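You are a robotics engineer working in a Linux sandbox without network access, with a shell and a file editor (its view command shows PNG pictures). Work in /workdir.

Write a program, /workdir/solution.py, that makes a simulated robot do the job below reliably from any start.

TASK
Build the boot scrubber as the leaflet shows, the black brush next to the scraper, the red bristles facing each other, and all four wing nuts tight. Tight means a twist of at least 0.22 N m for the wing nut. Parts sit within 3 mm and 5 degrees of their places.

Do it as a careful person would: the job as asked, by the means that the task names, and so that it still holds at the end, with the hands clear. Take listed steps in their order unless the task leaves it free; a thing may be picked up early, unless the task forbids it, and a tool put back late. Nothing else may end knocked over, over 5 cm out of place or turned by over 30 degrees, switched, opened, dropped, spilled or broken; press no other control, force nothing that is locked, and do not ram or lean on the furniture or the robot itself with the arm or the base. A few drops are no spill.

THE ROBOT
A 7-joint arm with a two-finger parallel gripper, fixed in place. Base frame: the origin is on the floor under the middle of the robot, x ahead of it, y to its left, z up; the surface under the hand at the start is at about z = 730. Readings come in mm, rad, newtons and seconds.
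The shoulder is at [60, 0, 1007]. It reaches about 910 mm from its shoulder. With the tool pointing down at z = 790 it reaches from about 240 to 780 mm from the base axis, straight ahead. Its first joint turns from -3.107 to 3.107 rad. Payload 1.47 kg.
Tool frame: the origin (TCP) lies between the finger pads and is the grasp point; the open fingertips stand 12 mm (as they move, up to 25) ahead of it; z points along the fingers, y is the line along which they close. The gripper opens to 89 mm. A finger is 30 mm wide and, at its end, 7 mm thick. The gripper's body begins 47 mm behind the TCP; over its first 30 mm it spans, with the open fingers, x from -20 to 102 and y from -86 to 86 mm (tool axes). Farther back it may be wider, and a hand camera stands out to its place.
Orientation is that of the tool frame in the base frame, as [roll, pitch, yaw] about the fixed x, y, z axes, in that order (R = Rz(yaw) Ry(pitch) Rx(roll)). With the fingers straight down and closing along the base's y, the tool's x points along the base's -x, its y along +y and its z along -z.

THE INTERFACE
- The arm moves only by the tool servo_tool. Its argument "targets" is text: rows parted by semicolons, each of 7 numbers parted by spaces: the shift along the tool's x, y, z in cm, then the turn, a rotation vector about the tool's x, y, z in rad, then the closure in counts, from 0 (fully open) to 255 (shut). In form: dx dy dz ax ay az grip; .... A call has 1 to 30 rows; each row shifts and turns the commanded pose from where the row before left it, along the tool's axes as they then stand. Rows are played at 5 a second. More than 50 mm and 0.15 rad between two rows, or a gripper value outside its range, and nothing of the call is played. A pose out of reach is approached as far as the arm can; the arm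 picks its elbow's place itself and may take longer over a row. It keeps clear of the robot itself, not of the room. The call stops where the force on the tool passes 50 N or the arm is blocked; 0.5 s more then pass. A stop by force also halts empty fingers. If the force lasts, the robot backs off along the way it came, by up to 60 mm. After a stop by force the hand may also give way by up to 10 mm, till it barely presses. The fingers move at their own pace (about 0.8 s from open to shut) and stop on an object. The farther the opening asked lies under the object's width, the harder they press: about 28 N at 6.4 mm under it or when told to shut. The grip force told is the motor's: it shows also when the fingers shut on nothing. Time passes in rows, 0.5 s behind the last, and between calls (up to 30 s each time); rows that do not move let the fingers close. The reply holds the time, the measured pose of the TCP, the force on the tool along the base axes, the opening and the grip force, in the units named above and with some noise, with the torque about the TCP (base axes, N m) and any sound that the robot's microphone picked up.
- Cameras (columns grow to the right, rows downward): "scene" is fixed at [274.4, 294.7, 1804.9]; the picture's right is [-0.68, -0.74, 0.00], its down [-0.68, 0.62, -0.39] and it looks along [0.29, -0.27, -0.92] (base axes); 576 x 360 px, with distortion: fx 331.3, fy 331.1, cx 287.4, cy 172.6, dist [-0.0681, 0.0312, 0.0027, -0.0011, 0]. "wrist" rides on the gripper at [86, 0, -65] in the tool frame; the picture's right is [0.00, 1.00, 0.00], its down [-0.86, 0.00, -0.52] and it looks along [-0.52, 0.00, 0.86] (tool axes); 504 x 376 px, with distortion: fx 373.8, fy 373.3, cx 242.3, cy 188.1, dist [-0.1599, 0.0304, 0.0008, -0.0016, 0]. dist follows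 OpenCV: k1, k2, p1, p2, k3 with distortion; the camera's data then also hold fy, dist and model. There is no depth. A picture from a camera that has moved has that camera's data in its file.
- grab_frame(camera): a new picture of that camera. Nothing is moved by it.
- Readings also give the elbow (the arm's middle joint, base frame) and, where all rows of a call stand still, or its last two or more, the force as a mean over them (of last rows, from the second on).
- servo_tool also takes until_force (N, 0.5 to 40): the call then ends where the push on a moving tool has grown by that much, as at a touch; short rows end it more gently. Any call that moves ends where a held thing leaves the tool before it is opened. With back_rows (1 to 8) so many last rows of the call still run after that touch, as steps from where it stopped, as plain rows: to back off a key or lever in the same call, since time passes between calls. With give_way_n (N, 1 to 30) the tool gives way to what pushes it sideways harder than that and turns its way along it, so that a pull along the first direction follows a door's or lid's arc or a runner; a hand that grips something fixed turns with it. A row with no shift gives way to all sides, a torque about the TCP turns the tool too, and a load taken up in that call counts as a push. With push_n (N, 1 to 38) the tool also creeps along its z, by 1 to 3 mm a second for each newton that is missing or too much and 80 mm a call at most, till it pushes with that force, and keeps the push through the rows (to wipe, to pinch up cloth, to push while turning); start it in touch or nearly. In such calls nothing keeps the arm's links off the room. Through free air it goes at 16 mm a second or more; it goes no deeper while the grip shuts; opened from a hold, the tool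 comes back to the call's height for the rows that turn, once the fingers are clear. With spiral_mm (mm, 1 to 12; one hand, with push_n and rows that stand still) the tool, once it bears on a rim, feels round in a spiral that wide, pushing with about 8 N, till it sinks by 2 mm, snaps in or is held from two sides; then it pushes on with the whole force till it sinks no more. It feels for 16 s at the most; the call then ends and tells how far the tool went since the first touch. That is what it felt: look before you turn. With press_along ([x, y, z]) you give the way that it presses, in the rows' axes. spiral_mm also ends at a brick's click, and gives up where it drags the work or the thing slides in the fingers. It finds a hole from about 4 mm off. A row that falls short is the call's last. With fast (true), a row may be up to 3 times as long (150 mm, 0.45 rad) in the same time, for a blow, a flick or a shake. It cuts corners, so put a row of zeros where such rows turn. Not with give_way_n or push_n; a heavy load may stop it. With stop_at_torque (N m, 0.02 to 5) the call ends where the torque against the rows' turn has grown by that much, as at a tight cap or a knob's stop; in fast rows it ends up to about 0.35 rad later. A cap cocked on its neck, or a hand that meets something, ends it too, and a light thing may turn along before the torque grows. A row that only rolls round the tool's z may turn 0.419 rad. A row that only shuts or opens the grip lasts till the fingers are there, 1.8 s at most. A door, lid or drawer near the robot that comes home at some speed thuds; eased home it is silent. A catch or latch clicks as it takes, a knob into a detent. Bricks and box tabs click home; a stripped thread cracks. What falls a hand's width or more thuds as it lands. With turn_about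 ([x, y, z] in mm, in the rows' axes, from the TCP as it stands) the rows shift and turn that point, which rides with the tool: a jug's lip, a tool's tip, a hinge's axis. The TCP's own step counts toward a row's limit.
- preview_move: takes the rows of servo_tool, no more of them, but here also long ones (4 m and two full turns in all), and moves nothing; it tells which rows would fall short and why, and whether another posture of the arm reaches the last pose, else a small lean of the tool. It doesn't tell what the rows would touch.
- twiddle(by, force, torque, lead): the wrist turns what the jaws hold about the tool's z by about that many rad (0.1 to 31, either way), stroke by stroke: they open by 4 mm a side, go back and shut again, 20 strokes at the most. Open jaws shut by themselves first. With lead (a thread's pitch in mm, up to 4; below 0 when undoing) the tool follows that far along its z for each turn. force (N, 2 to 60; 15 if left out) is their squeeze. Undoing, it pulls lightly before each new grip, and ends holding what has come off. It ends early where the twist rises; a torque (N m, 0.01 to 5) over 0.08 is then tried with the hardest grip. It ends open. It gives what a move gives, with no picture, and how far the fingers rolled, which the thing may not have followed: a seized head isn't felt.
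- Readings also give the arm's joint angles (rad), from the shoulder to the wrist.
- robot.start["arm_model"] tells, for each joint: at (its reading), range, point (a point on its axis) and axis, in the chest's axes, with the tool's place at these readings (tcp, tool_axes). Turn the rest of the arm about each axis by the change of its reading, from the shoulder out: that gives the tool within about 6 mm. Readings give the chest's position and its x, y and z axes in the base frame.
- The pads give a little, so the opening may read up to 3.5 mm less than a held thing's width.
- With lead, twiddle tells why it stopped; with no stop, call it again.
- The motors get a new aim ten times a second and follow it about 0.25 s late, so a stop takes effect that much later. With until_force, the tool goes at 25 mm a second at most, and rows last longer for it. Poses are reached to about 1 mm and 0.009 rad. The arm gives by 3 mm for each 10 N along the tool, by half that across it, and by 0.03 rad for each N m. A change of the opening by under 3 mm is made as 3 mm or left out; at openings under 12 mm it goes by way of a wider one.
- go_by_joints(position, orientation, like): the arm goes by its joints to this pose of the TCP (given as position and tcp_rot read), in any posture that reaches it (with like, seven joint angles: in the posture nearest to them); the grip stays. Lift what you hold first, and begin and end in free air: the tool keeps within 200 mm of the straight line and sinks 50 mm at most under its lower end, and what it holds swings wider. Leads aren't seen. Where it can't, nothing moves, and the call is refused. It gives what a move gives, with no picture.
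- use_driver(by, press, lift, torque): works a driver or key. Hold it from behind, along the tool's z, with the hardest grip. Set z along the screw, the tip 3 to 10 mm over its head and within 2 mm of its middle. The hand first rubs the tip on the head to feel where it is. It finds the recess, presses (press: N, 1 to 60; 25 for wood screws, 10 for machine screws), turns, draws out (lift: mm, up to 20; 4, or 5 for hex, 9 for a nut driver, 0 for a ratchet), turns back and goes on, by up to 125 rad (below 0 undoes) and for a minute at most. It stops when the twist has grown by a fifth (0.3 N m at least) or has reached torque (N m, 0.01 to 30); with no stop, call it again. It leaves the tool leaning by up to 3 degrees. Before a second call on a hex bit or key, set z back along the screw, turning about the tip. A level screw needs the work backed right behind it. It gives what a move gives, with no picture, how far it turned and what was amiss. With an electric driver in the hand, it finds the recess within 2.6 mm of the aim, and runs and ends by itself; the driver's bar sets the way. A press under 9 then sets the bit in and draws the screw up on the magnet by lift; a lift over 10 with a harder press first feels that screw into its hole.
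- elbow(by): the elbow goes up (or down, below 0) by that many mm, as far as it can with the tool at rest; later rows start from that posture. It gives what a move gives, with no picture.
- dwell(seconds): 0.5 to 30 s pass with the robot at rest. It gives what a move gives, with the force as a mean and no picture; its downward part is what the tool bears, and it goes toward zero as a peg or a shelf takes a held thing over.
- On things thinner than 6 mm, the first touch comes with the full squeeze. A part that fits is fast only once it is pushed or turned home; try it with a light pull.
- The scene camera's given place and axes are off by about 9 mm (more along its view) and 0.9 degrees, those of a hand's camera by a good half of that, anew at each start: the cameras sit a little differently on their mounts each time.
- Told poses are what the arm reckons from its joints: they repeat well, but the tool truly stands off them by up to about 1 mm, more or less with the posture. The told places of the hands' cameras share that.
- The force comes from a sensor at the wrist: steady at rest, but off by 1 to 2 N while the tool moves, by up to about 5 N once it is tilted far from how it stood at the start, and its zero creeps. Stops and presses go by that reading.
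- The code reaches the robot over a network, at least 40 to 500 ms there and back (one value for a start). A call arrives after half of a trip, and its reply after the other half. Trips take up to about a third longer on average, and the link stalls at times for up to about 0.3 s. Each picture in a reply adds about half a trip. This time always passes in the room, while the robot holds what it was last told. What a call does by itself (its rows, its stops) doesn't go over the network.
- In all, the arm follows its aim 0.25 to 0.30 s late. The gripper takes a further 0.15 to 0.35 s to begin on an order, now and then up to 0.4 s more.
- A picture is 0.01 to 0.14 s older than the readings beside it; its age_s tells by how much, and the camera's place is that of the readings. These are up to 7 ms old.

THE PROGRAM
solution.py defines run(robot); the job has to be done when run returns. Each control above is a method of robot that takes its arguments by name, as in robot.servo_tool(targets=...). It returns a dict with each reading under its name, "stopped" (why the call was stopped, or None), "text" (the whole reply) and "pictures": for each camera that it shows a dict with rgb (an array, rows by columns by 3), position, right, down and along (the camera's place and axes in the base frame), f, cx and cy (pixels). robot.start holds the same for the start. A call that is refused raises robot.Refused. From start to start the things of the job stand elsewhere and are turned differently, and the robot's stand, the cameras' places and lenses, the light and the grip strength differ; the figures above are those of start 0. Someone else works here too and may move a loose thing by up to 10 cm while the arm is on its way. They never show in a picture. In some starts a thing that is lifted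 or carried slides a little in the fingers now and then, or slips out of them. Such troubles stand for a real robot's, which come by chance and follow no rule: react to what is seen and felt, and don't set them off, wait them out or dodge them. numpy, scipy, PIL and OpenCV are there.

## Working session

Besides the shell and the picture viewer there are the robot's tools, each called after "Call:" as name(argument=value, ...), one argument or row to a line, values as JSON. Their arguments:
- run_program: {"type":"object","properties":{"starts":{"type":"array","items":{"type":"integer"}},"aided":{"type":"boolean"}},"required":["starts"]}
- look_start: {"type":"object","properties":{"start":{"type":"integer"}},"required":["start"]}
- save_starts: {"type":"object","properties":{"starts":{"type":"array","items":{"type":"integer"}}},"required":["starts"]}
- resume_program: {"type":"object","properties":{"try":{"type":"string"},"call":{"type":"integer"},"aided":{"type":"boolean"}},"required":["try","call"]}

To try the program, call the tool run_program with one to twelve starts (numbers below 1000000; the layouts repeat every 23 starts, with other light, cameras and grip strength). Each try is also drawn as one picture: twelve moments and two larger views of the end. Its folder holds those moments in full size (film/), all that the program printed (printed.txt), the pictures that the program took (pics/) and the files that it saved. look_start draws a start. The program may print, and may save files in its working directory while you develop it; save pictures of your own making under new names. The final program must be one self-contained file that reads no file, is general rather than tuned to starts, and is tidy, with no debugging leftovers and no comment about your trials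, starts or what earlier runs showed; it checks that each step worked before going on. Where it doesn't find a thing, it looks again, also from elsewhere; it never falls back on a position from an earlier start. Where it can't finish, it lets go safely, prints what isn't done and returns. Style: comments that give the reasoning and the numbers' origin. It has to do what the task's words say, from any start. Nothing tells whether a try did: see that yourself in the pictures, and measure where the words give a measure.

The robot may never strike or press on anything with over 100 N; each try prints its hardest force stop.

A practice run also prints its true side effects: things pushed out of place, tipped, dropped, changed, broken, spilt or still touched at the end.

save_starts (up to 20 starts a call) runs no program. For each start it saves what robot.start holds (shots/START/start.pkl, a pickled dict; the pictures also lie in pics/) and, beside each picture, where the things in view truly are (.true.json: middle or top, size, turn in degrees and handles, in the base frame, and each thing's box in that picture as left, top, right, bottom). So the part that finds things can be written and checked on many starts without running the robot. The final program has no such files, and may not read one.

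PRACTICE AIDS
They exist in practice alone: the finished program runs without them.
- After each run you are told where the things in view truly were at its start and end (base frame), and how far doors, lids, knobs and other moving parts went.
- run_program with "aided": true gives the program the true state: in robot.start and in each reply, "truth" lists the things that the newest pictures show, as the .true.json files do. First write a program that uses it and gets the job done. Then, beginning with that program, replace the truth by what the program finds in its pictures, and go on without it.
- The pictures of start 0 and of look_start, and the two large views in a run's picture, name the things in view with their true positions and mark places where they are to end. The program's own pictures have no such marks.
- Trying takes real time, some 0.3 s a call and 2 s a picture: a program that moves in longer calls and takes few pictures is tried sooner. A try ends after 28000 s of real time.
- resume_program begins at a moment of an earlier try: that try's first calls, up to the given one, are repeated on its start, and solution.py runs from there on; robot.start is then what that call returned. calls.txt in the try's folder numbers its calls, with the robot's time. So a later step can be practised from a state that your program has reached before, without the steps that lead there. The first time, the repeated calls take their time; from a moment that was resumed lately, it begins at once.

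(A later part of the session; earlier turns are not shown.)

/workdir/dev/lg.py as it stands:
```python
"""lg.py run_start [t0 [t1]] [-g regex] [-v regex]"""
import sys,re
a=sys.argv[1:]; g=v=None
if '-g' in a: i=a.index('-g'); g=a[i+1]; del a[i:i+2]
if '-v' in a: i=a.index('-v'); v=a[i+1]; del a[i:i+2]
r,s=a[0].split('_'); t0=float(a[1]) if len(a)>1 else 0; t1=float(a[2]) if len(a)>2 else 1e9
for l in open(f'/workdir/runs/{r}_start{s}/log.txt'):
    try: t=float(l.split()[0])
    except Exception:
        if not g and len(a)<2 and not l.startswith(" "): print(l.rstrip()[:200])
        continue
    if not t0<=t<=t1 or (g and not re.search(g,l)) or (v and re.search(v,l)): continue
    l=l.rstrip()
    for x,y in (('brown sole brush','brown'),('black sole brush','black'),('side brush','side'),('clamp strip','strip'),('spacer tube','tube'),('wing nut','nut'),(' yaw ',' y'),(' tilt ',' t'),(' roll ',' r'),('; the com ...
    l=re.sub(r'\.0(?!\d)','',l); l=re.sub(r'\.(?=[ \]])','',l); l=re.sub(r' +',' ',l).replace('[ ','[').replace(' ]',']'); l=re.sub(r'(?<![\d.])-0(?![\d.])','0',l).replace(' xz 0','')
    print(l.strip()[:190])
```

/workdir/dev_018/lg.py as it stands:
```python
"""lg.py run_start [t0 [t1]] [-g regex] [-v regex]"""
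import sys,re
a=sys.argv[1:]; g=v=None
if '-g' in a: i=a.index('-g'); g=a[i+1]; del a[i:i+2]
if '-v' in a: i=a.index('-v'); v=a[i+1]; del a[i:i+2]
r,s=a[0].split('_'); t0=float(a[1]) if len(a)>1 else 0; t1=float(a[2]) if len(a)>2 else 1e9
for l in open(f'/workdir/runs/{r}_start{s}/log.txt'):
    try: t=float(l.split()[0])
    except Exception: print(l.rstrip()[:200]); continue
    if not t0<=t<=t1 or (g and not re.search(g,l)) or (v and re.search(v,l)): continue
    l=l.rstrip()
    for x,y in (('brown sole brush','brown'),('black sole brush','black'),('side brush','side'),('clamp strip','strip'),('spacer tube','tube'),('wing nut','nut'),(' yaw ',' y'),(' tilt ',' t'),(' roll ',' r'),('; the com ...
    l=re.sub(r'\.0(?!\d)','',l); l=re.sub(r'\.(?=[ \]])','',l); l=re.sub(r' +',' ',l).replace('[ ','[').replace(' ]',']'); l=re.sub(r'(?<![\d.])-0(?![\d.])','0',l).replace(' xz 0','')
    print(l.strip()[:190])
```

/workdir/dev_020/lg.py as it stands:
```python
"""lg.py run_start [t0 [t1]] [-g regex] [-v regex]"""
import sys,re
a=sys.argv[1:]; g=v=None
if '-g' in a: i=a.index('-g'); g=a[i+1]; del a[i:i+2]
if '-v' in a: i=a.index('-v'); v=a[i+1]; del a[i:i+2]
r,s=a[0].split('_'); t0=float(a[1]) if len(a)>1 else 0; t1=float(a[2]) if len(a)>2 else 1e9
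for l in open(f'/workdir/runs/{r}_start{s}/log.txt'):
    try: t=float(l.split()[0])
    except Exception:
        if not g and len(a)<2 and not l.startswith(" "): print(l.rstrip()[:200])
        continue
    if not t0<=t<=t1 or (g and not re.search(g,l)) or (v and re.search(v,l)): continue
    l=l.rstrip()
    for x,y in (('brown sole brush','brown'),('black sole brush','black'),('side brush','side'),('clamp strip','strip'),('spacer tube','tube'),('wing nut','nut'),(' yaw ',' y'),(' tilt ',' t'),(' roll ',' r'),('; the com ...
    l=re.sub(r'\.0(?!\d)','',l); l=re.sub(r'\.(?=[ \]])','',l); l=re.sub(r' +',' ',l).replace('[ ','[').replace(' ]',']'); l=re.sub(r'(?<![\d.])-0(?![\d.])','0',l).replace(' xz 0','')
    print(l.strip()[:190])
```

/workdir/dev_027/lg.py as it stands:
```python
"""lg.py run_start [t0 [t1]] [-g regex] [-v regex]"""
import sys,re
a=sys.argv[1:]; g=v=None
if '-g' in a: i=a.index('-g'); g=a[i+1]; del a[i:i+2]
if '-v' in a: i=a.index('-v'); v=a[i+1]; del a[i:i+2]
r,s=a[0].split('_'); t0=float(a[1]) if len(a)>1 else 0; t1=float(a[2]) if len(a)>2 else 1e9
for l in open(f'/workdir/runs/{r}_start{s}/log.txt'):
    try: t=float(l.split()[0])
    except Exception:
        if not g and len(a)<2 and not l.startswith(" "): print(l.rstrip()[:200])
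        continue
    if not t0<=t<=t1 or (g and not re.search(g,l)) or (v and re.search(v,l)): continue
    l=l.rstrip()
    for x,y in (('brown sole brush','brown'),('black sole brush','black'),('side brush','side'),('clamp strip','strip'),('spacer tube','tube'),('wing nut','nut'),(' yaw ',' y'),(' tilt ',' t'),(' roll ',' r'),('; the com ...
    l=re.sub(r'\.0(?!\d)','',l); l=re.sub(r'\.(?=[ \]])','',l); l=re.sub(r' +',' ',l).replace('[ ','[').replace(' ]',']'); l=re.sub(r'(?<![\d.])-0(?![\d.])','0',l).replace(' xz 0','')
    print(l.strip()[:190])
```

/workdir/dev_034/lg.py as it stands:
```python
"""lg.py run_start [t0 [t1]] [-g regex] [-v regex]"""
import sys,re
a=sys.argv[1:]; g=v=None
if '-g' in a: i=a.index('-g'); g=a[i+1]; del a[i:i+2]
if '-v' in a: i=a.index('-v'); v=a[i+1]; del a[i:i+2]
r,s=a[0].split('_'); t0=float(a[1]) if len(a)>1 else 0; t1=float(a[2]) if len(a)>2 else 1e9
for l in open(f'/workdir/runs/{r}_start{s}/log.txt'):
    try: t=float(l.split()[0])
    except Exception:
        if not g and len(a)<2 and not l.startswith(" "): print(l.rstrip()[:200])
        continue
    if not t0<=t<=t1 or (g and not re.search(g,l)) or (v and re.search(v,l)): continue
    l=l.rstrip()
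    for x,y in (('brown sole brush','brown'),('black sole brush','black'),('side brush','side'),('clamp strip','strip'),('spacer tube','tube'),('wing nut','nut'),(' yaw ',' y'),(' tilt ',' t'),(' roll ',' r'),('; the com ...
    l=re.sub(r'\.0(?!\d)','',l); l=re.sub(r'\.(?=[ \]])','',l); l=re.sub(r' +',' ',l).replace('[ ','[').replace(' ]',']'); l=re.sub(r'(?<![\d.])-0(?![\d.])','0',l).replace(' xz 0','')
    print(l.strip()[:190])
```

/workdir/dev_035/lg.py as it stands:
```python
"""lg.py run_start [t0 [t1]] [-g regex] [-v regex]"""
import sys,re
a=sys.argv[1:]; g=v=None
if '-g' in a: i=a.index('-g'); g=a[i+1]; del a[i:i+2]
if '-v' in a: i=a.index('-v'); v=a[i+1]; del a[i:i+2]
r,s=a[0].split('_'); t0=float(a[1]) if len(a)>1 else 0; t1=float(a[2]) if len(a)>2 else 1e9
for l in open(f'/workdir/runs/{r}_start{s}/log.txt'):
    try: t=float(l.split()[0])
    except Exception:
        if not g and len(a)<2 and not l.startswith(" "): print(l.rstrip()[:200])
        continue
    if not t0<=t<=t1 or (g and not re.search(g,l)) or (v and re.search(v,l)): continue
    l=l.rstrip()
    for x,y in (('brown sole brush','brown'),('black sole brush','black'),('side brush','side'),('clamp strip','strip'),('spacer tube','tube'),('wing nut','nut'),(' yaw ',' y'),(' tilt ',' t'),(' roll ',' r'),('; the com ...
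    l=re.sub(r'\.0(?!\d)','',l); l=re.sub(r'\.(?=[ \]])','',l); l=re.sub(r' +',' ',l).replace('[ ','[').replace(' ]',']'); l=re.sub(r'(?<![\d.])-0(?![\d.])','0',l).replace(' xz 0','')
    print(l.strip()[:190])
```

```bash
cd /workdir/dev; cat p6_plan.py
```

```text
# ----------------------------------------------------------------------------------------
# Choosing grasps. The hand always comes and goes from above, so a map of heights tells
# whether there is room for it.
# ----------------------------------------------------------------------------------------
RELEASE = 9.0    # mm by which the fingers open to let go
SCOOP_OPENING = 34.0    # leaves the upper fingertip 6 mm or more over a flat scraper whose edge the lower one is under
SPARE = 4.0    # mm of reach that a plan leaves for later corrections
WRIST_RADIUS = 55.0
FINGER_POINTS = [np.vstack([PADS[s].points[::2], BLADES[s].points[::2], KNUCKLES[s].points,
                            skin(LINKS[s], 5), skin(ELBOWS[s], 5)]) for s in (0, 1)]
BODY_POINTS = np.vstack([skin(solid, 11) for solid in GRIPPER_BODY])
PAD_FACE = np.array([(x, 0, z) for x in np.linspace(-15, 15, 31) for z in np.linspace(-40, 0, 41)])


def finger_points(tool, opening):
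    return np.vstack([carry(frame, points) for frame, points in zip(finger_frames(tool, opening), FINGER_POINTS)])


class Relief:
    """The heights of some (solid, pose) bodies, seen from above."""

    CORNER, SHAPE = np.array([150.0, -850.0]), (950, 1700)    # one cell a millimetre

    def __init__(self, bodies, floor):
        self.heights, self.widened = np.full(self.SHAPE, floor, np.float32), {}
        for solid, T in bodies:
            corners = carry(T, solid.corners)[:, :2] - self.CORNER
            low, high = (np.clip(c, 0, self.SHAPE).astype(int) for c in (corners.min(0), corners.max(0) + 2))
            cells = np.stack(np.meshgrid(np.arange(low[0], high[0]), np.arange(low[1], high[1]), indexing="ij"), -1)
            planes = solid.planes @ inverse(T)
            slope = np.where(abs(planes[:, 2]) < 1e-6, 1e-6, planes[:, 2])
            z = -((cells + self.CORNER) @ planes[:, :2].T + planes[:, 3]) / slope
            top, bottom = z[..., slope > 0].min(-1), z[..., slope < 0].max(-1)
            patch = self.heights[low[0]:high[0], low[1]:high[1]]
            np.maximum(patch, np.where(top > bottom, top, floor), out=patch)

    def under(self, points, margin):
        """The greatest height within `margin` mm of each point."""
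        if margin not in self.widened:
            shape = cv2.MORPH_ELLIPSE if margin < 10 else cv2.MORPH_RECT
            self.widened[margin] = cv2.dilate(self.heights, cv2.getStructuringElement(shape, (2 * margin + 1,) * 2))
        i, j = np.clip(points[..., :2] - self.CORNER + 0.5, 0, np.array(self.SHAPE) - 1).astype(int).T
        return self.widened[margin][i, j].T

    def room(self, points, margin):
        return (points[:, 2] - self.under(points, margin)).min()

    def hand_room(self, tool, opening):
        """How far the hand could sink before its fingers touch, or its body comes within 5 mm of anything."""
        return min(self.room(finger_points(tool, opening), 2), self.room(carry(tool, BODY_POINTS), 6) - 5)


# A way to hold a part: the tool's pose, the part's width there, and the opening to arrive with. With a
# `grounded` one the fingertips feel for the ground to get enough of the part. A `rough` one may shift the
# part as it closes, and is only good for laying it elsewhere.
Grasp = namedtuple("Grasp", "tool width opening cost grounded rough", defaults=(False, False))
# A grasp, and where the part is taken with it: its place in the scrubber, or a spot to be put down at.
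Plan = namedtuple("Plan", "grasp goal final")
# A part that can't be gripped where it is gets pushed along the ground: the tool's first pose, its way from
# there, and the pose in which that should leave the part.
Shove = namedtuple("Shove", "tool way result")


def pinch(frame, yaw, tilt, width, low, high, roll=0, back=0):
    """The tool's pose that closes along the frame's y, with the pads centred on its heights from low to high."""
    hand = turn(X, roll) @ pointing(yaw, tilt)
    faces = np.vstack([carry(hand, PAD_FACE + s * (width / 2 + 8) * Y) for s in (-1, 1)])
    bottom = faces[:, 2].min()
    x = faces[faces[:, 2] - bottom <= high - low, 0].mean()
    y = np.tan(np.radians(roll)) * (bottom + (high - low) / 2)
    return frame @ shift(-x, y, low - bottom) @ hand @ shift(back, 0, -fingertip(width))


def lean_of(part):
    """Degrees from standing as it is built in; a tube may stand on either end."""
    lean = degrees_between(part.T[:3, 2], Z)
    return min(lean, 180 - lean) if part.kind is TUBE else lean


def stood_up(part):
    """The pose of a part after it has righted itself."""
    axis = part.T[:3, 2]
    return pose(part.middle, rotation_of(swing(axis, Z * np.sign(axis[2]))) @ part.T[:3, :3]) @ pose(-part.kind.middle)


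def as_held(part, tool):
    """A part's pose in the tool frame once the fingers have closed on it."""
    held = inverse(tool) @ part.T
    if part.kind in (BROWN, BLACK):    # pads that lean on a brush roll it about half way square to themselves
        middle = pose(carry(held, part.kind.middle))
        held = middle @ pose(rotation=rotation_of(swing(held[:3, 1], Y * np.sign(held[1, 1])) / 2)) @ inverse(middle) @ held
    return held


def level_frame(point, across):
    return pose(point) @ turn(Z, np.degrees(np.arctan2(-across[0], across[1])))


def grasps_of_long_part(part, ground):
    # Middle and width across, the heights for the fingertips, the highest that the pads can press on, and
    # the farthest grip from the middle.
    y, width, lows, high, farthest = {
        BROWN: (0, 40, (6, 11.5), 20, 54), BLACK: (0, 40, (6, 11.5), 20, 54), SCRAPER: (0, 4, (25, 32), 44, 18),
        SIDE: (13.5, 57, (12, 18), 31, 72), STRIP: (0, 28, (-3,), 3, 55), FLAT_SCRAPER: (-1.5, 44, (0,), 4, 18),
    # A fallen brush is held high, so that the lower finger stays off the ground when it is rolled back.
    }.get(part.kind, (0, np.ptp(part.kind.corners[:, 1]), (23,), 34, 36))
    thin = part.kind in (STRIP, FLAT_SCRAPER)
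    grounded = part.kind is FLAT_SCRAPER or thin and part.T[2, 3] - ground < 5
    offsets = range(-farthest, farthest + 1, 11 if part.kind is STRIP else 18)
    steepest = 5 if thin else 50 if part.kind in (BROWN, BLACK, SIDE) else 30    # each 10 degrees add 35 mm to the reach
    for offset, yaw, tilt in itertools.product(offsets, (0, 180), range(-steepest, steepest + 1, 5)):
        frame = part.T @ shift(offset, y)
        cost = abs(tilt) + 2 * max(0, abs(tilt) - 30) + 0.4 * abs(offset) + 0.8 * max(0, abs(offset) - 36)
        for room, extra in ((18, 0), (10, 15)):
            for low in lows:
                yield Grasp(pinch(frame, yaw, tilt, width, 0 if grounded else low, high), width, width + room,
                            cost + extra + 5 * (low - lows[0]), grounded)
            if part.kind is STRIP and not grounded:
                # Beside a built-in side brush there is only room for a hand that leans away from it.
                for roll in (-11, -8, -5, 5, 8, 11):
                    low = -3 - 0.45 * abs(roll) - 0.2 * abs(tilt)
                    yield Grasp(pinch(frame, yaw, tilt, width, low, 3 - low, roll), width, width + room,
                                cost + extra + 4 * abs(roll) + 2 * abs(tilt))
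        if part.kind in (BROWN, BLACK) and lean_of(part) < 5 and tilt % 10 == 0 and abs(tilt) <= 40 and abs(offset) <= 36:
            # Beyond the reach of an upright hand, it leans sideways and takes the brush by its edges.
            for roll, (opening, extra) in itertools.product((-32, -26, -20, -14, -8, 8, 14, 20, 26, 32), ((70, 100), (58, 130))):
                yield Grasp(pinch(frame, yaw, tilt, 44, 2.5, 30, roll), 44, opening, extra + cost + 2 * abs(roll), rough=True)


def grasps_of_tube(part, ground):
    if lean_of(part) < 45:
        frame = part.T if part.T[2, 2] > 0 else part.T @ TUBE.twins[1]
        for yaw, tilt, room in itertools.product(range(0, 360, 15), (0, 10, 20), (18, 10)):
            yield Grasp(pinch(frame @ turn(Z, yaw - heading(frame)), 0, tilt, 20, 20, 36), 20, 20 + room, tilt + 18 - room)
    else:
        axis = part.T[:3, 2]
        for way, tilt, room in itertools.product((-1, 1), (-25, -20, -15, 0, 20), (18, 10)):
            # The end towards the camera will be its top, and is held so that the fingers stay off the ground then.
            frame = level_frame(part.middle + 5 * way * axis, np.cross(Z, way * axis))
            yield Grasp(pinch(frame, 0, tilt, 20, -8, 2), 20, 20 + room, abs(tilt + 22) + 18 - room)
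    yield from rough_grasps(part, ground)


def grasps_of_nut(part, ground):
    if lean_of(part) < 25:
        # Flat on both wings, just above the boss.
        for yaw, tilt in itertools.product((0, 180), (0, 3, -3, 6, -6, 9, -9)):
            yield Grasp(pinch(part.T, yaw, tilt, 3, 11.5, 20), 3, 18, 2 * abs(tilt))
    tips = carry(part.T, WING_TIPS)
    span = tips[1] - tips[0]
    if abs(span[2]) < 22 and lean_of(part) > 25:
        # From wing tip to wing tip. One of them lies on the ground, so the pads' whole edge has to.
        width, depth = np.hypot(*span[:2]) + 1, tips[:, 2].min() - tips[:, 2].mean() - 5
        for yaw, skew, back, room in itertools.product((0, 180), (0, -10, 10), (9, 0, -9), (12, 7)):
            frame = level_frame(tips.mean(0), span) @ turn(Z, skew)
            yield Grasp(pinch(frame, yaw, 0, width, depth, 5, back=back), width, width + room,
                        30 + 2 * abs(skew) + 12 - room + (9 - back) / 2, grounded=True)
    yield from rough_grasps(part, ground)


def rough_grasps(part, ground):
    """Any level pinch that gets a small part out of a tight place."""
    points = carry(part.T, part.kind.filling + part.kind.middle)
    flattest = part.T[:3, 2] if abs(part.T[2, 2]) < 0.7 else part.T[:3, 0]
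    bottom, top = max(points[:, 2].min(), ground) + 1.5, points[:, 2].max()
    for yaw, skew in itertools.product((0, 90, 180, 270), (0, -15, 15, -30, 30)):
        frame = level_frame(part.middle * (1, 1, 0), flattest) @ turn(Z, yaw + skew)
        x, y, z = carry(inverse(frame), points).T
        for back, low in itertools.product((0, -8, 8, -13, 13), np.arange(bottom, top - 5, 3.5)[:5]):
            beside, pressed = y[(abs(x - back) < 17) & (z > low - 2)], y[(abs(x - back) < 13) & (z > low + 2.5)]
            if len(pressed) > 0.2 * len(points) and np.ptp(pressed) > np.ptp(beside) - 3:
                width, middle = np.ptp(pressed) + 1, (pressed.min() + pressed.max()) / 2
                tool = frame @ shift(back, middle, low + fingertip(width)) @ pointing(0)
                yield Grasp(tool, width, width + 12, 100 + abs(skew) + abs(back) + 3 * (low - bottom), rough=True)


class Planner:
    """Finds a way to bring one part nearer to its seat. A grasp's cost counts about one for each degree of tilt."""

    # How far a part may be let go above its seat: the rest of its way is guided.
    DROP = {BROWN: 5.5, BLACK: 5.5, SCRAPER: 3, TUBE: 16, SIDE: 6, STRIP: 9, NUT: 2}

    def __init__(self, scene, kinematics, part, tool, failed=()):
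        """`tool` is where the hand is now, and `failed` are its poses in the grasps that came to nothing."""
        self.scene, self.kinematics, self.part, self.tool, self.failed = scene, kinematics, part, tool, failed
        self.floor = scene.board[2, 3] + TABLE_TOP
        self.bodies = (scene.standing(but=part) + [(solid, scene.base) for solid in BASE_FLATS]
                       + [(solid, scene.board) for solid in BOARD_FLATS])
        self.others, self.everything = Relief(self.bodies, self.floor), Relief(self.bodies + part.bodies, self.floor)

    def reachable(self, tool, spare=SPARE):
        """Whether the arm can take a pose, and rise from it: the last joint turns on the way, and may run out."""
        kinematics = self.kinematics
        joints = kinematics.solve(tool, spare=spare)
        if joints is None or self.others.room(kinematics.forward(joints)[1][5:], 45) < WRIST_RADIUS:
            return False
        above = kinematics.drawn_in(shift(z=max(40, self.scene.base[2, 3] + 160 - tool[2, 3])) @ tool)
        return kinematics.solve(above, joints, spare / 2) is not None

    def grasps(self, rough):
        """The ways in which the hand can get at the part, cheapest first."""
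        part, found = self.part, []
        source = {TUBE: grasps_of_tube, NUT: grasps_of_nut}.get(part.kind, grasps_of_long_part)
        for grasp in source(part, self.scene.ground(part.middle)):
            if grasp.rough and not rough and part.kind.small:
                break
            if grasp.rough != rough or self.kinematics.stretch(grasp.tool) > STRETCH - SPARE:
                continue
            room = min(self.everything.hand_room(grasp.tool, grasp.opening), self.others.hand_room(grasp.tool, grasp.width))
            if grasp.grounded and -6.5 < room < 1:
                grasp = grasp._replace(tool=shift(z=-room) @ grasp.tool)
                if not self.gets_enough(grasp):
                    continue
            elif room < 1:
                continue
            else:
                grasp = grasp._replace(grounded=False)
            narrow = self.everything.room(finger_points(grasp.tool, grasp.opening), 5) < -2
            failures = sum(np.linalg.norm(step_between(T, grasp.tool) / (8, 8, 8, 0.15, 0.15, 0.15)) < 1 for T in self.failed)
            if failures < 2:
                found.append(grasp._replace(cost=grasp.cost + 25 * narrow + 20 * failures))
        found.sort(key=lambda grasp: grasp.cost + self.detour(grasp.tool))
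        return list(itertools.islice((grasp for grasp in found if self.reachable(grasp.tool)), 40))

    def detour(self, tool):
        """Keeps the choice from flitting between grasps that are about as good as each other."""
        angle = np.degrees(np.linalg.norm(step_between(self.tool, tool)[3:]))
        return min(angle, 12) + angle / 30

    def gets_enough(self, grasp):
        """Whether the pads of a grounded grasp reach down to the edges that they are to press on."""
        held = as_held(self.part, grasp.tool)
        along = inverse(held)[0, 3]
        edges = WING_TIPS if self.part.kind is NUT else [(along, s * grasp.width / 2, 0.8) for s in (-1, 1)]
        return carry(held, edges)[:, 2].max() < fingertip(grasp.width) + 0.7

    def drop(self, tool, width):
        """How far above its seat a part has to be let go for the hand to have room."""
        return max(0, -min(self.others.hand_room(tool, width), self.others.hand_room(tool, width + RELEASE)))

    def can_build_in(self, held, width, goal, spare=SPARE):
        tool = goal @ inverse(held)
        if degrees_between(tool[:3, 2], -Z) > 35 or self.kinematics.stretch(tool) > STRETCH - spare:
            return False
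        hover = shift(z=self.scene.base[2, 3] + ENTRY[self.part.kind] + 15 - goal[2, 3]) @ tool
        return (self.drop(tool, width) <= self.DROP[self.part.kind] + (SPARE - spare) / 2
                and self.reachable(tool, spare) and self.reachable(hover, spare))

    def ways_in(self, held, width, seats):
        """The poses at its seats which the part can be given when it is held so, handiest first."""
        kind = self.part.kind
        spins = [turn(Z, angle) for angle in range(0, 360, 15)] if kind.small else [AS_IS]
        goals = [seat @ spin @ twin for seat in seats for spin in spins for twin in kind.twins[:1 if kind is NUT else 2]]
        goals.sort(key=lambda goal: self.awkwardness(goal @ inverse(held)) + np.linalg.norm(goal[:3, 3] - self.part.middle) / 4)
        return (goal for goal in goals if self.can_build_in(held, width, goal))

    def awkwardness(self, tool):
        """Degrees by which the camera is turned from pointing away from the robot."""
        return degrees_between(tool[:3, 0] * (1, 1, 0), (tool[:3, 3] - self.kinematics.shoulder) * (1, 1, 0))

    def free_spots(self):
        """A few level places with room all round, near the robot and within the board's width."""
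        spots = carry(self.scene.board, [(x, y, 0) for x in range(-300, -120, 15) for y in range(-300, 301, 20)])
        spots[:, 2] = self.scene.ground(spots)
        reach = 40 if self.part.kind.small else int(self.part.kind.radius) + 12
        level = self.others.under(spots, reach) < spots[:, 2] + 1
        level &= np.all([self.scene.ground(spots + 0.8 * reach * way) == spots[:, 2] for way in COMPASS], 0)
        for kind in filter(self.scene.missing, self.scene.last_seen):    # what is lost from sight may still lie there
            level &= np.linalg.norm(spots - self.scene.last_seen[kind], axis=1) > reach + kind.radius
        handy, chosen = self.part.middle * (0, 0.7, 0) + 480 * X, []
        for spot in sorted(spots[level], key=lambda spot: np.linalg.norm((spot - handy)[:2])):
            if all(np.linalg.norm(spot - other) > 15 + 10 * len(chosen) for other in chosen):    # ever farther apart
                chosen.append(spot)
        return chosen

    def unhandiness(self, goal, held, lean):
        """Degrees by which a way of putting the part down is off the one that suits the next grasp best."""
        if self.part.kind.small and lean > 45:    # the camera has to be on the side of its top for standing it up
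            return self.awkwardness(goal @ turn(Y, -90))
        # A side brush only goes in one way round, so it is laid crosswise, to be taken from either end.
        return abs(self.awkwardness(goal @ inverse(held)) - 90 * (self.part.kind is SIDE))

    def ways_down(self, held, width, spots, leans):
        """Poses on the spots in which the held part can be put down, leaning by one of the given angles."""
        kind, current = self.part.kind, self.part.T
        up = -Z if kind is TUBE and (held[0, 2] < 0 if lean_of(self.part) > 45 else current[2, 2] < 0) else Z
        righting = swing(current[:3, :3] @ up, Z)
        if lean_of(self.part) > 150:    # on its head: over about the line of closing, so that the camera rises
            righting = np.linalg.norm(righting) * (current @ inverse(held))[:3, 1]
        for lean, spot in itertools.product(leans, spots):
            if abs(lean - lean_of(self.part)) < 1 and np.linalg.norm((spot - self.part.middle)[:2]) < 45:
                continue    # that would change nothing
            rotation = pose(rotation=rotation_of(righting - unit(righting) * np.radians(lean)) @ current[:3, :3])
            if kind in FALLEN_BRUSHES:
                rotation = turn(X, -lean)
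            goals = []
            for yaw in range(0, 360, 20):
                goal = turn(Z, yaw) @ rotation
                corners = carry(goal, kind.corners)
                goals.append(pose(spot - (*carry(goal, kind.middle)[:2], corners[:, 2].min())) @ goal)
            for goal in sorted(goals, key=lambda goal: self.unhandiness(goal, held, lean)):
                tool = goal @ inverse(held)
                if tool[2, 0] < -0.7:    # the camera would be under the fingers
                    return
                if self.drop(tool, width) < 1.5 and self.reachable(tool):
                    yield goal

    def ways_onto_brushes(self, held):
        """Poses for the flat scraper on the built-in brushes, its top edge beyond their ends and its weight 8 mm within."""
        goals = [self.scene.base @ shift(np.mean(POCKETS_X[:2]), 0, BRISTLE_TOP) @ turn(Z, yaw) @ shift(y=47) for yaw in (0, 180)]
        for goal in sorted(goals, key=lambda goal: abs(goal[1, 3])):
            if self.reachable(goal @ inverse(held)) and self.scoop(goal):
                yield goal

    def scoop(self, lying):
        """The tool's poses for putting a finger under that edge and lifting it, and the scraper's pose after that."""
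        flat, edge = lying @ FLAT_SCRAPER.proper_pose, (0, 2, 44)
        for lean, yaw in itertools.product((28, 32, 36, 40), (0, 180)):    # the flatter the finger, the less it slides off
            leaning = flat @ turn(X, lean)
            last = pinch(leaning, yaw, 0, 4, 26, 44)
            under = pose(carry(flat, edge) - carry(leaning, edge) - (SCOOP_OPENING / 2 - 6) * leaning[:3, 1]) @ last
            tools = [under @ shift(z=-25), under, last]
            if self.others.hand_room(under @ shift(z=-10), SCOOP_OPENING) > 6 and all(map(self.reachable, tools)):
                return tools, leaning
        return None

    def leans(self, rough):
        """The leans to put the part down at: the first ones leave it standing, the last only lay it elsewhere."""
        lean = lean_of(self.part)
        if self.part.kind in FALLEN_BRUSHES:    # it topples onto its next face from about 40 degrees
            return [(52, 47)]
        if not self.part.kind.small or lean < 25:
            return [(0,), (lean,)]
        if lean > 150:
            return [(lean - 60, lean - 45, lean - 30)]
        if rough or self.part.kind is TUBE:
            return [(0, 5), (lean,)][rough:]
        # A nut stands up by itself from 45 degrees. From the tops of its wings, at 120, it goes by way of its side.
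        return [(15, 20, 25), (30, 35), (min(lean, 90),)]

    def slid(self, contact, way):
        """The part's pose after a point of it has been pushed along a way, or None if that way is not free."""
        part, kind, ground = self.part, self.part.kind, self.scene.ground
        inner = np.vstack([solid.points for solid in kind.solids])
        inner -= 3 * np.sign(inner - kind.middle)
        floors = ground(carry(part.T, [kind.middle] if kind.small else kind.corners))
        T, contact = part.T, carry(inverse(part.T), contact)
        for _ in range(10):    # the friction under it acts at about half its radius; the fingers don't slide on it
            middle = carry(T, kind.middle)
            lever = np.cross(Z, carry(T, contact) - middle) / (kind.radius / 2)
            drift = np.linalg.solve(np.eye(3) + np.outer(lever, lever), way / 10)
            T = pose(middle + drift, rotation_of(Z * (lever @ drift) / (kind.radius / 2))) @ pose(-middle) @ T
            if self.others.under(carry(T, inner), 0).max() > floors.max() + 1:
                return None
        if ground(carry(T, kind.middle) + min(kind.radius, 16) * COMPASS).min() < floors.min():    # it would tip off the board
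            return None
        return T if kind.small else self.scene.settled(kind, T, np.zeros(2))

    def pushing(self, contact, way):
        """The tool's pose behind a point of the part, from which the tips of the shut fingers can push it along a way."""
        ahead, heights = unit(way), carry(self.part.T, self.part.kind.corners)[:, 2]
        # The fingertips lead: fingers that leaned over the part would tip it up. But from 45 degrees on they bear
        # down on a level sole brush enough to keep it upright, and so can rake it in from afar.
        rakes = (-45, -55, -65) if self.part.kind in (BROWN, BLACK) and lean_of(self.part) < 5 else ()
        for tilt, (half, sense) in itertools.product((*range(0, 46, 5), *rakes), ((0, 1), (180, -1))):
            hand = pointing(np.degrees(np.arctan2(ahead[1], ahead[0])) + half, sense * tilt)
            tips = carry(hand, [(x, 0, fingertip(0)) for x in (-15, 15)])
            leading, lowest = tips[np.argmax(tips @ ahead)], tips[:, 2].min()
            hand = pose((contact - leading) * (1, 1, 0) - lowest * Z) @ hand
            for height in np.arange(heights.min() + 2, heights.max() - (leading[2] - lowest) - 4, 3):
                tools = (pose(height * Z - ahead * back) @ hand for back in range(0, 45, 3))
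                tool = next((T for T in tools if self.everything.hand_room(T, 0) > 1), None)
                if tool is not None and self.kinematics.stretch(tool) < STRETCH:
                    path = [pose(ahead * s) @ tool for s in np.linspace(-4, np.linalg.norm(way) + 5, 10)]
                    if all(self.others.hand_room(T, 0) > 1 for T in path) and all(map(self.reachable, (path[0], path[-1]))):
                        return path[0]
        return None

    def shove(self):
        """The shortest shove that leaves the part where the hand can get at it. Pushed near an end, a long part swivels."""
        part, kind = self.part, self.part.kind
        start, everything = part.T, self.everything
        if kind.small:
            pushes = [(part.middle, turn(Z, yaw)[:3, 0]) for yaw in range(0, 360, 45)]
        else:
            (_, low, _), (end, high, _) = kind.corners.min(0), kind.corners.max(0)
            contacts = [(x, y, yaw) for x in (end - 16, 16 - end, 0) for y, yaw in ((low, 90), (high, -90))]
            contacts += [(end, kind.middle[1], 180), (-end, kind.middle[1], 0)]
            pushes = [(carry(start, (x, y, kind.middle[2])), turn(Z, heading(start) + yaw)[:3, 0]) for x, y, yaw in contacts]
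        best, least = None, np.inf
        for distance, (contact, ahead) in itertools.product((30, 45, 60, 80), pushes):
            result = self.slid(contact, distance * ahead)
            tool = None if result is None else self.pushing(contact, distance * ahead)
            if tool is None:
                continue
            part.T = result
            self.everything = Relief(self.bodies + part.bodies, self.floor)
            cost = min((grasp.cost for grasp in self.grasps(rough=False) or self.grasps(rough=True)), default=np.inf)
            part.T, self.everything = start, everything
            if cost < least:
                best, least = Shove(tool, (distance + 9) * ahead, result), cost
            if least < 45:    # an easy grasp
                break
        return best

    def plan(self, seats):
        """Straight into a seat if that can be done, else by way of a free spot, else a shove; None if nothing helps."""
        grasps = self.grasps(rough=False)
        kind = self.part.kind
        # A sole brush that has missed its pocket sits askew in ways that hardly show, so it is laid on the level first.
        askew = kind in (BROWN, BLACK) and self.scene.ground(self.part.middle) >= self.scene.base[2, 3] - 1
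        for grasp in grasps if lean_of(self.part) < 25 and kind is kind.proper and not askew else []:
            for goal in self.ways_in(as_held(self.part, grasp.tool), grasp.width, seats):
                return Plan(grasp, goal, True)
        if kind is FLAT_SCRAPER:
            goals = ((grasp, goal) for grasp in grasps for goal in self.ways_onto_brushes(as_held(self.part, grasp.tool)))
            return next((Plan(grasp, goal, False) for grasp, goal in goals), None) or self.shove()
        spots = self.free_spots()
        for rough in (False, True):
            grasps = self.grasps(rough) if rough else grasps
            for leans, grasp in itertools.product(self.leans(rough), grasps[:8]):
                for goal in self.ways_down(as_held(self.part, grasp.tool), grasp.width, spots, leans):
                    return Plan(grasp, goal, False)
        return None if kind is SCRAPER else self.shove()
```

```bash
cd /workdir/dev; python3 lg.py 035_304 | sed -n 1,60p | cut -c1-200; sed -n 50,70p ../runs/035_start304/trace.txt | cut -c1-260
```

```text
16.7 base [671.8 -59.4 748.3] 0.23 0.91 mount [-0.9 -1 -11 0 0 -0.4]
27.9 found side [696.2 286.5 758.4] y-180 t0 0.99 | [698 288 758] y-90 t0
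27.9 found side [696.5 195 758.5] y-180 t0 0.87 | [698 196 758] y-90 t0
27.9 found brown [632.9 -359.2 760.7] y90 t0 0.94 | [634 -359 760] y-90 t0
27.9 found brown [705.1 -359.4 760.3] y91 t0 0.91 | [706 -359 760] y-90 t0
27.9 found black [788.1 -337.9 760.5] y62 t0 0.97 | [789 -338 760] y-118 t0
27.9 found strip [697 -231.4 752.4] y0 t0 0.89 | [698 -231 751] y-90 t0
27.9 found strip [696.6 112.7 752.1] y0 t0 0.83 | [698 113 751] y-90 t0
27.9 found scraper [571.8 -358.5 765] y90 t0 0.76 | [573 -359 766] y-90 t0
27.9 found tube [432.4 103 748.3] y7 t0 0.99 | [434 104 748] y15 t0
27.9 found tube [576 256.8 759.3] y23 t0 1 | [578 257 759] y92 t0
27.9 found tube [496.4 5.9 759.4] y20 t0 0.97 | [498 7 759] y-155 t0
27.9 found tube [530.7 239.6 759.3] y3 t0 0.97 | [533 240 759] y-90 t0
27.9 found nut [520.5 -135.6 750] y-179 t85 xz -3 0.84 | [522 -134 749] y-180 t90
27.9 found nut [527.4 -377.2 749.4] y-120 t98 xz -12 0.89 | [528 -376 749] y-121 t90
27.9 found nut [472.3 -235.7 743.3] y57 t41 xz 26 0.82 | [474 -234 737] y-117 t119
27.9 found nut [440.4 -401.5 741.4] y-67 t69 xz 6 0.9 | [442 -401 738] y-67 t90
27.9 fetch brown [632.9 -359.2 760.7] y90 t0 call 17
48.5 seen 9 brown [633.2 -358.6 760.3] y90 t0 [0.95 0.95] | [634 -359 760] y-90 t0
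54.5 seen 10 brown [633.2 -358.2 760.3] y90 t0 [0.85 0.75] | [634 -359 760] y-90 t0
54.5 plan final y-90 t0 r0 w 40 58 cost 0 -> [683.8 -59.3 748.3] y-90 t0 r0
61.9 grip 40 off [0 -0.6 0.3] f [0 0.5 0.7]
66 in hand 11 [1 0.2 -0.2] [76 0.92] w 40 brown [683.7 -62.5 879.2] y90 t0 | [685 -62 879] y-90 t0
72.9 lowered [-0.1 0 5] drop 4.09 f [-0.3 0.3 1.3]
80.1 pressed 0 1.33 f [-0.5 0 0.8]
84 found brown [705.1 -358.9 760.3] y91 t0 0.97 | [706 -359 760] y-90 t0
84 fetch brown [705.1 -358.9 760.3] y91 t0 call 37
86.5 ways up 0.96 [0.96 0.29]
86.5 seen 13 brown [705.2 -358.6 760.3] y90 t0 [0.96 0.96] | [706 -359 760] y-90 t0
94.2 ways up 0.93 [0.93 0.29]
94.2 seen 14 brown [705.3 -358.6 760.2] y90 t0 [0.93 0.89] | [706 -359 760] y-90 t0
94.2 plan final y-90 t10 r0 w 40 58 cost 17.2 -> [745.8 -59.1 748.3] y-90 t10 r0
101 grip 40 off [-0.1 0.8 -1] f [0.3 0 0.4]
104.4 in hand 15 [0 0 0] [0] w 40 brown [745.6 -59 880.5] y90 t0 | [747 -59 878] y-90 t2
110.5 lowered [-0.2 -0.2 4.1] drop 3.02 f [0.3 0.1 -0.3]
117.5 pressed 0 1.15 f [-0.6 -0.2 0.9]
117.5 fetch black [788.1 -337.9 760.5] y62 t0 call 55
121.6 seen 16 black [788.2 -338.3 760.6] y62 t0 [1 1] | [789 -338 760] y-118 t0
127.5 seen 17 black [787.9 -338.6 760.6] y62 t0 [0.95 0.92] | [789 -338 760] y-118 t0
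127.5 plan stage y-118 t0 r-26 w 44 70 cost 152 rough -> [372.5 -240.6 730.3] y-38 t0 r-26
135 astray [1.9 -0.7 8.3] [-1 -0.2 6.8] 1 {} False
135 grip 41.2 off [-0.3 -5.4 -6.6] f [-1 -0.2 6.8]
136.1 TROUBLE a move was stopped (row 2: the force on the tool passed its limit at 50 N (the readings are from after the stop))
142.2 in hand 18 DOUBT [0 0 0] [] w 34 black [372.5 -240.3 880.4] y142 t0 | [373 -240 877] y-38 t13
147.4 put down dz 6.54 True
150.5 fetch black [372.8 -241.2 755.8] y142 t0 call 72
159.6 ways up 0.99 [0.99 0.68]
159.6 seen 20 black [372.2 -239.3 749.7] y142 t0 [0.99 1] | [374 -239 749] y-38 t0
166.8 ways up 0.99 [0.99 0.62]
166.8 seen 21 black [372.6 -239.5 749.7] y142 t0 [0.99 0.98] | [374 -239 749] y-38 t0
166.8 plan final y-38 t10 r0 w 40 58 cost 10 -> [621.8 -59.6 748.3] y-90 t10 r0
174.4 grip 40 off [-0.1 -0.2 -0.5] f [0.5 0 0.3]
179.1 in hand 22 [0.4 0.1 0] [72 0.85] w 40 black [622.3 -60 880.3] y91 t0 | [623 -59 880] y-89 t0
185.1 lowered [-0.1 0 4.1] drop 3.53 f [0.2 0.1 0.2]
192.1 pressed 0 1.21 f [0.2 0.3 0.8]
192.1 fetch scraper [571.8 -358.5 765] y90 t0 call 92
198.5 seen 23 scraper [572.3 -359.3 764.7] y90 t0 [0.97 0.97] | [573 -359 766] y-90 t0
198.5 plan final y-90 t10 r0 w 4 22 cost 10 -> [573.8 -59.8 748.3] y-90 t10 r0
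203.6 grip 4 off [0.4 0 -0.4] f [0.2 -0.1 0.4]
207.2 in hand 24 [0.1 0 -0.1] [132 0.88] w 4 scraper [574.2 -59.3 885] y90 t0 | [575 -59 886] y-90 t0
67 142.2 go_by_joints  {} [368.7, -244.5, 905.1] f [0.2, 0.0, -0.4] t [-0.02, 0.03, 0.02] w 34.0 26.4 q [-0.72, -0.15, -0.06, 2.4, 0.27, 0.94, -0.28]  []
69 143.8 servo_tool 3 {} [368.3, -244.7, 829.0] f [0.2, -0.1, -0.8] t [0.02, 0.04, 0.02] w 34.0 26.2 q [-0.7, 0.0, -0.07, 2.48, 0.35, 0.71, -0.37]  []
70 147.4 servo_tool 13 {'until_force': 4} [369.1, -245.1, 780.3] f [0.2, -0.3, 0.5] t [0.01, 0.04, 0.02] w 34.0 26.2 q [-0.69, 0.14, -0.05, 2.49, 0.44, 0.58, -0.46] stopped in row 13: the force on the tool changed by as much as was ask []
71 148.7 servo_tool 1 {} [369.1, -245.1, 780.3] f [0.0, 0.0, 0.2] t [-0.01, 0.0, 0.02] w 43.2 0.1 q [-0.69, 0.14, -0.05, 2.49, 0.44, 0.58, -0.46]  []
72 150.5 servo_tool 5 {} [367.8, -245.2, 896.2] f [0.1, 0.2, -0.1] t [-0.01, 0.02, 0.02] w 43.2 0.0 q [-0.69, -0.14, -0.09, 2.42, 0.27, 0.91, -0.28]  []
73 153.0 go_by_joints  {} [349.1, -250.8, 893.6] f [0.4, -0.3, 0.2] t [0.06, 0.06, 0.05] w 43.2 0.1 q [-0.85, -0.25, -0.05, 2.59, 0.6, 0.77, -1.71]  []
75 154.9 servo_tool 1 {} [349.1, -250.8, 909.3] f [0.1, -0.4, 0.0] t [0.06, 0.02, 0.04] w 88.8 0.1 q [-0.85, -0.29, -0.05, 2.57, 0.57, 0.81, -1.67]  []
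76 159.6 go_by_joints  {} [376.2, -213.6, 909.3] f [0.4, -0.3, -0.1] t [0.06, 0.05, -0.02] w 88.8 0.0 q [-0.43, -0.29, 0.02, 2.58, -0.58, 0.82, 1.69]  []
78 165.5 go_by_joints  {} [371.7, -237.1, 888.2] f [0.1, -0.2, -0.1] t [0.04, 0.02, 0.03] w 88.8 0.1 q [-0.62, -0.26, -0.03, 2.61, -0.02, 0.61, 0.03]  []
79 166.8 servo_tool 3 {} [371.2, -236.4, 810.2] f [0.3, 0.2, 0.3] t [-0.03, 0.04, 0.01] w 58.0 0.1 q [-0.61, -0.04, -0.04, 2.68, -0.02, 0.33, 0.03]  []
81 172.2 servo_tool 10 {'until_force': 6} [372.2, -237.3, 761.8] f [0.4, 0.0, 0.3] t [0.01, 0.06, 0.01] w 58.0 0.1 q [-0.61, 0.13, -0.04, 2.68, -0.01, 0.15, 0.02]  []
82 174.4 servo_tool 1 {} [372.0, -237.0, 761.7] f [0.5, 0.0, 0.3] t [0.01, 0.07, 0.01] w 40.0 28.0 q [-0.61, 0.13, -0.04, 2.68, -0.01, 0.15, 0.03]  []
83 176.3 servo_tool 5 {} [371.0, -237.1, 892.5] f [0.2, 0.1, -0.8] t [0.0, 0.02, 0.01] w 40.0 27.7 q [-0.6, -0.27, -0.05, 2.61, -0.03, 0.63, 0.04]  []
84 179.1 go_by_joints  {} [623.2, -56.2, 892.5] f [0.3, 0.0, -0.5] t [0.01, 0.04, 0.01] w 40.0 27.6 q [-0.04, 0.39, 0.0, 1.76, -0.21, 1.0, 1.64]  []
86 181.0 servo_tool 4 {} [621.9, -56.1, 804.3] f [-0.2, -0.1, -0.3] t [0.04, -0.01, 0.01] w 40.0 27.7 q [-0.03, 0.52, -0.02, 1.84, -0.24, 0.8, 1.69]  []
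87 182.4 servo_tool 3 {'until_force': 5} [622.3, -55.5, 792.3] f [-0.1, 0.1, -0.6] t [0.01, -0.01, 0.01] w 40.0 27.8 q [-0.03, 0.54, -0.02, 1.84, -0.24, 0.77, 1.7]  []
88 185.1 servo_tool 10 {'until_force': 3} [622.6, -55.9, 783.5] f [0.2, 0.1, 0.2] t [0.01, 0.03, 0.0] w 40.0 27.6 q [-0.03, 0.56, -0.02, 1.84, -0.24, 0.75, 1.7]  []
89 186.5 servo_tool 1 {} [622.6, -55.9, 783.5] f [0.3, 0.1, 0.3] t [0.0, 0.04, 0.01] w 49.2 0.1 q [-0.03, 0.56, -0.02, 1.84, -0.24, 0.75, 1.7]  []
90 187.6 servo_tool 2 {} [622.1, -55.9, 831.2] f [0.2, -0.1, -0.1] t [0.02, 0.03, 0.01] w 49.2 0.0 q [-0.03, 0.47, -0.02, 1.83, -0.22, 0.85, 1.67]  []
91 189.4 servo_tool 2 {} [622.2, -54.5, 826.1] f [0.7, 0.0, 0.1] t [0.02, 0.09, -0.01] w 0.0 23.3 q [-0.02, 0.48, -0.02, 1.83, -0.22, 0.84, 1.68]  []
92 192.1 servo_tool 11 {'until_force': 10} [623.2, -54.2, 812.5] f [0.2, 0.3, 0.8] t [0.0, 0.08, 0.01] w 0.0 23.2 q [-0.02, 0.5, -0.02, 1.83, -0.22, 0.82, 1.68] stopped in row 10: the force on the tool changed by as much as was ask []
```

```bash
cd /workdir/dev; cat build.py; cat t15.py; ls
```

```text
"""build.py final | dev [RUN CALL] [FILE]"""
import sys,glob,re,base64
mode=sys.argv[1]; a=sys.argv[2:]
src='\n\n'.join(open(f).read().strip('\n')+'\n' for f in sorted(glob.glob('/workdir/dev/p[0-9]_*.py')))
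if mode=='final':
    src='\n'.join(l for l in src.split('\n') if not l.rstrip().endswith('#DEV'))
else:
    src+=open('/workdir/dev/harness.py').read()
    if len(a)>=2:
        r,s=a[0].split('_'); src+="import base64\nSTATE = pickle.loads(base64.b64decode(%r))\n"%base64.b64encode(open(f'/workdir/runs/{r}_start{s}/s{int(a[1]):03d}.pkl','rb').read()); a=a[2:]
    if a: src+='\n'+open(a[0]).read()
compile(src,'solution','exec')
open('/workdir/solution.py','w').write(src); print(len(src.split('\n')),'lines')
"""Monte Carlo of crowded small parts: t15.py N"""
from off import *
from multiprocessing import Pool
def rest(kind,rng):
    if kind is TUBE: return turn(Z,rng.uniform(0,360))@turn(X,90*(rng.random()<0.8))
    R=[turn(X,90),turn(X,90)@turn(Z,17),turn(X,90)@turn(Z,-17),turn(X,90)@turn(Z,17),turn(X,119),AS_IS][rng.integers(6)]
    return turn(Z,rng.uniform(0,360))@R
def one(seed):
    rng=np.random.default_rng(seed)
    job=job_at('035_307',529); sc=job.scene
    for p in sc.loose(NUT): sc.parts.remove(p)
    mode=seed%4; new=[]
    while len(new)<(1 if mode==3 else 2):
        if not new: xy=np.array([(rng.uniform(470,490),rng.uniform(-230,100)),(rng.uniform(470,490),rng.uniform(-230,100)),(rng.uniform(440,600),rng.uniform(-230,40)),(rng.uniform(500,800),rng.uniform(-200,300))][mode])
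        else: xy=new[0].middle[:2]+turn(Z,rng.uniform(0,360))[:2,0]*rng.uniform(18,40)
        T=rest(NUT,rng); T=pose((*xy,0))@T@pose(-NUT.middle)
        g=sc.ground(np.r_[xy,0]); T=shift(z=g-carry(T,NUT.corners)[:,2].min())@T
        pts=carry(T,NUT.filling+NUT.middle)
        bodies=sc.standing()+[(s,sc.base) for s in BASE_FLATS]+[(s,sc.board) for s in BOARD_FLATS]
        if Relief(bodies,sc.board[2,3]+TABLE_TOP).room(pts,0)<-0.5 or np.ptp(sc.ground(np.r_[xy,0]+7*COMPASS))>0: continue
        new.append(Part(NUT,T)); sc.parts.append(new[-1])
    seats=job.empty(*STEPS[-1]); out=[]; t=time.time()
    for part in new:
        plan=Planner(sc,job.kinematics,part,job.arm.target).plan(seats)
        out.append('None' if plan is None else 'shove' if isinstance(plan,Shove) else 'rough' if plan.grasp.rough else 'good')
        if plan is not None: break
    return seed,mode,out,[desc(p)[9:50] for p in new],time.time()-t
if __name__=='__main__':
    import collections
    C=collections.Counter()
    with Pool(2) as p:
        for seed,mode,out,d,t in p.imap(one,range(int(sys.argv[1]))):
            C[mode,out[-1]]+=1
            if out[-1]=='None': print(seed,mode,d,round(t,1))
    print(sorted(C.items()))
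build.py
cam0.py
dv.py
e1.py
e2.py
ed.py
fitfing.py
fitnut.py
harness.py
kin.py
lg.py
lib0.py
lint.py
mont.py
mounts.pkl
off.py
p1_geom.py
p2_view.py
p3_parts.py
p4_scene.py
p5_arm.py
p6_plan.py
p7_job.py
see.py
sfm.py
sh.py
short.py
t10.py
t11.py
t12.py
t13.py
t14.py
t15.py
t2.py
t3.py
t4.py
t5.py
t6.py
t7.py
t8.py
t9.py
t_.py
tplan.py
tr.py
truth.py
tsurvey.py
x1.py
x2.py
x3.py
x4.py
x5.py
```

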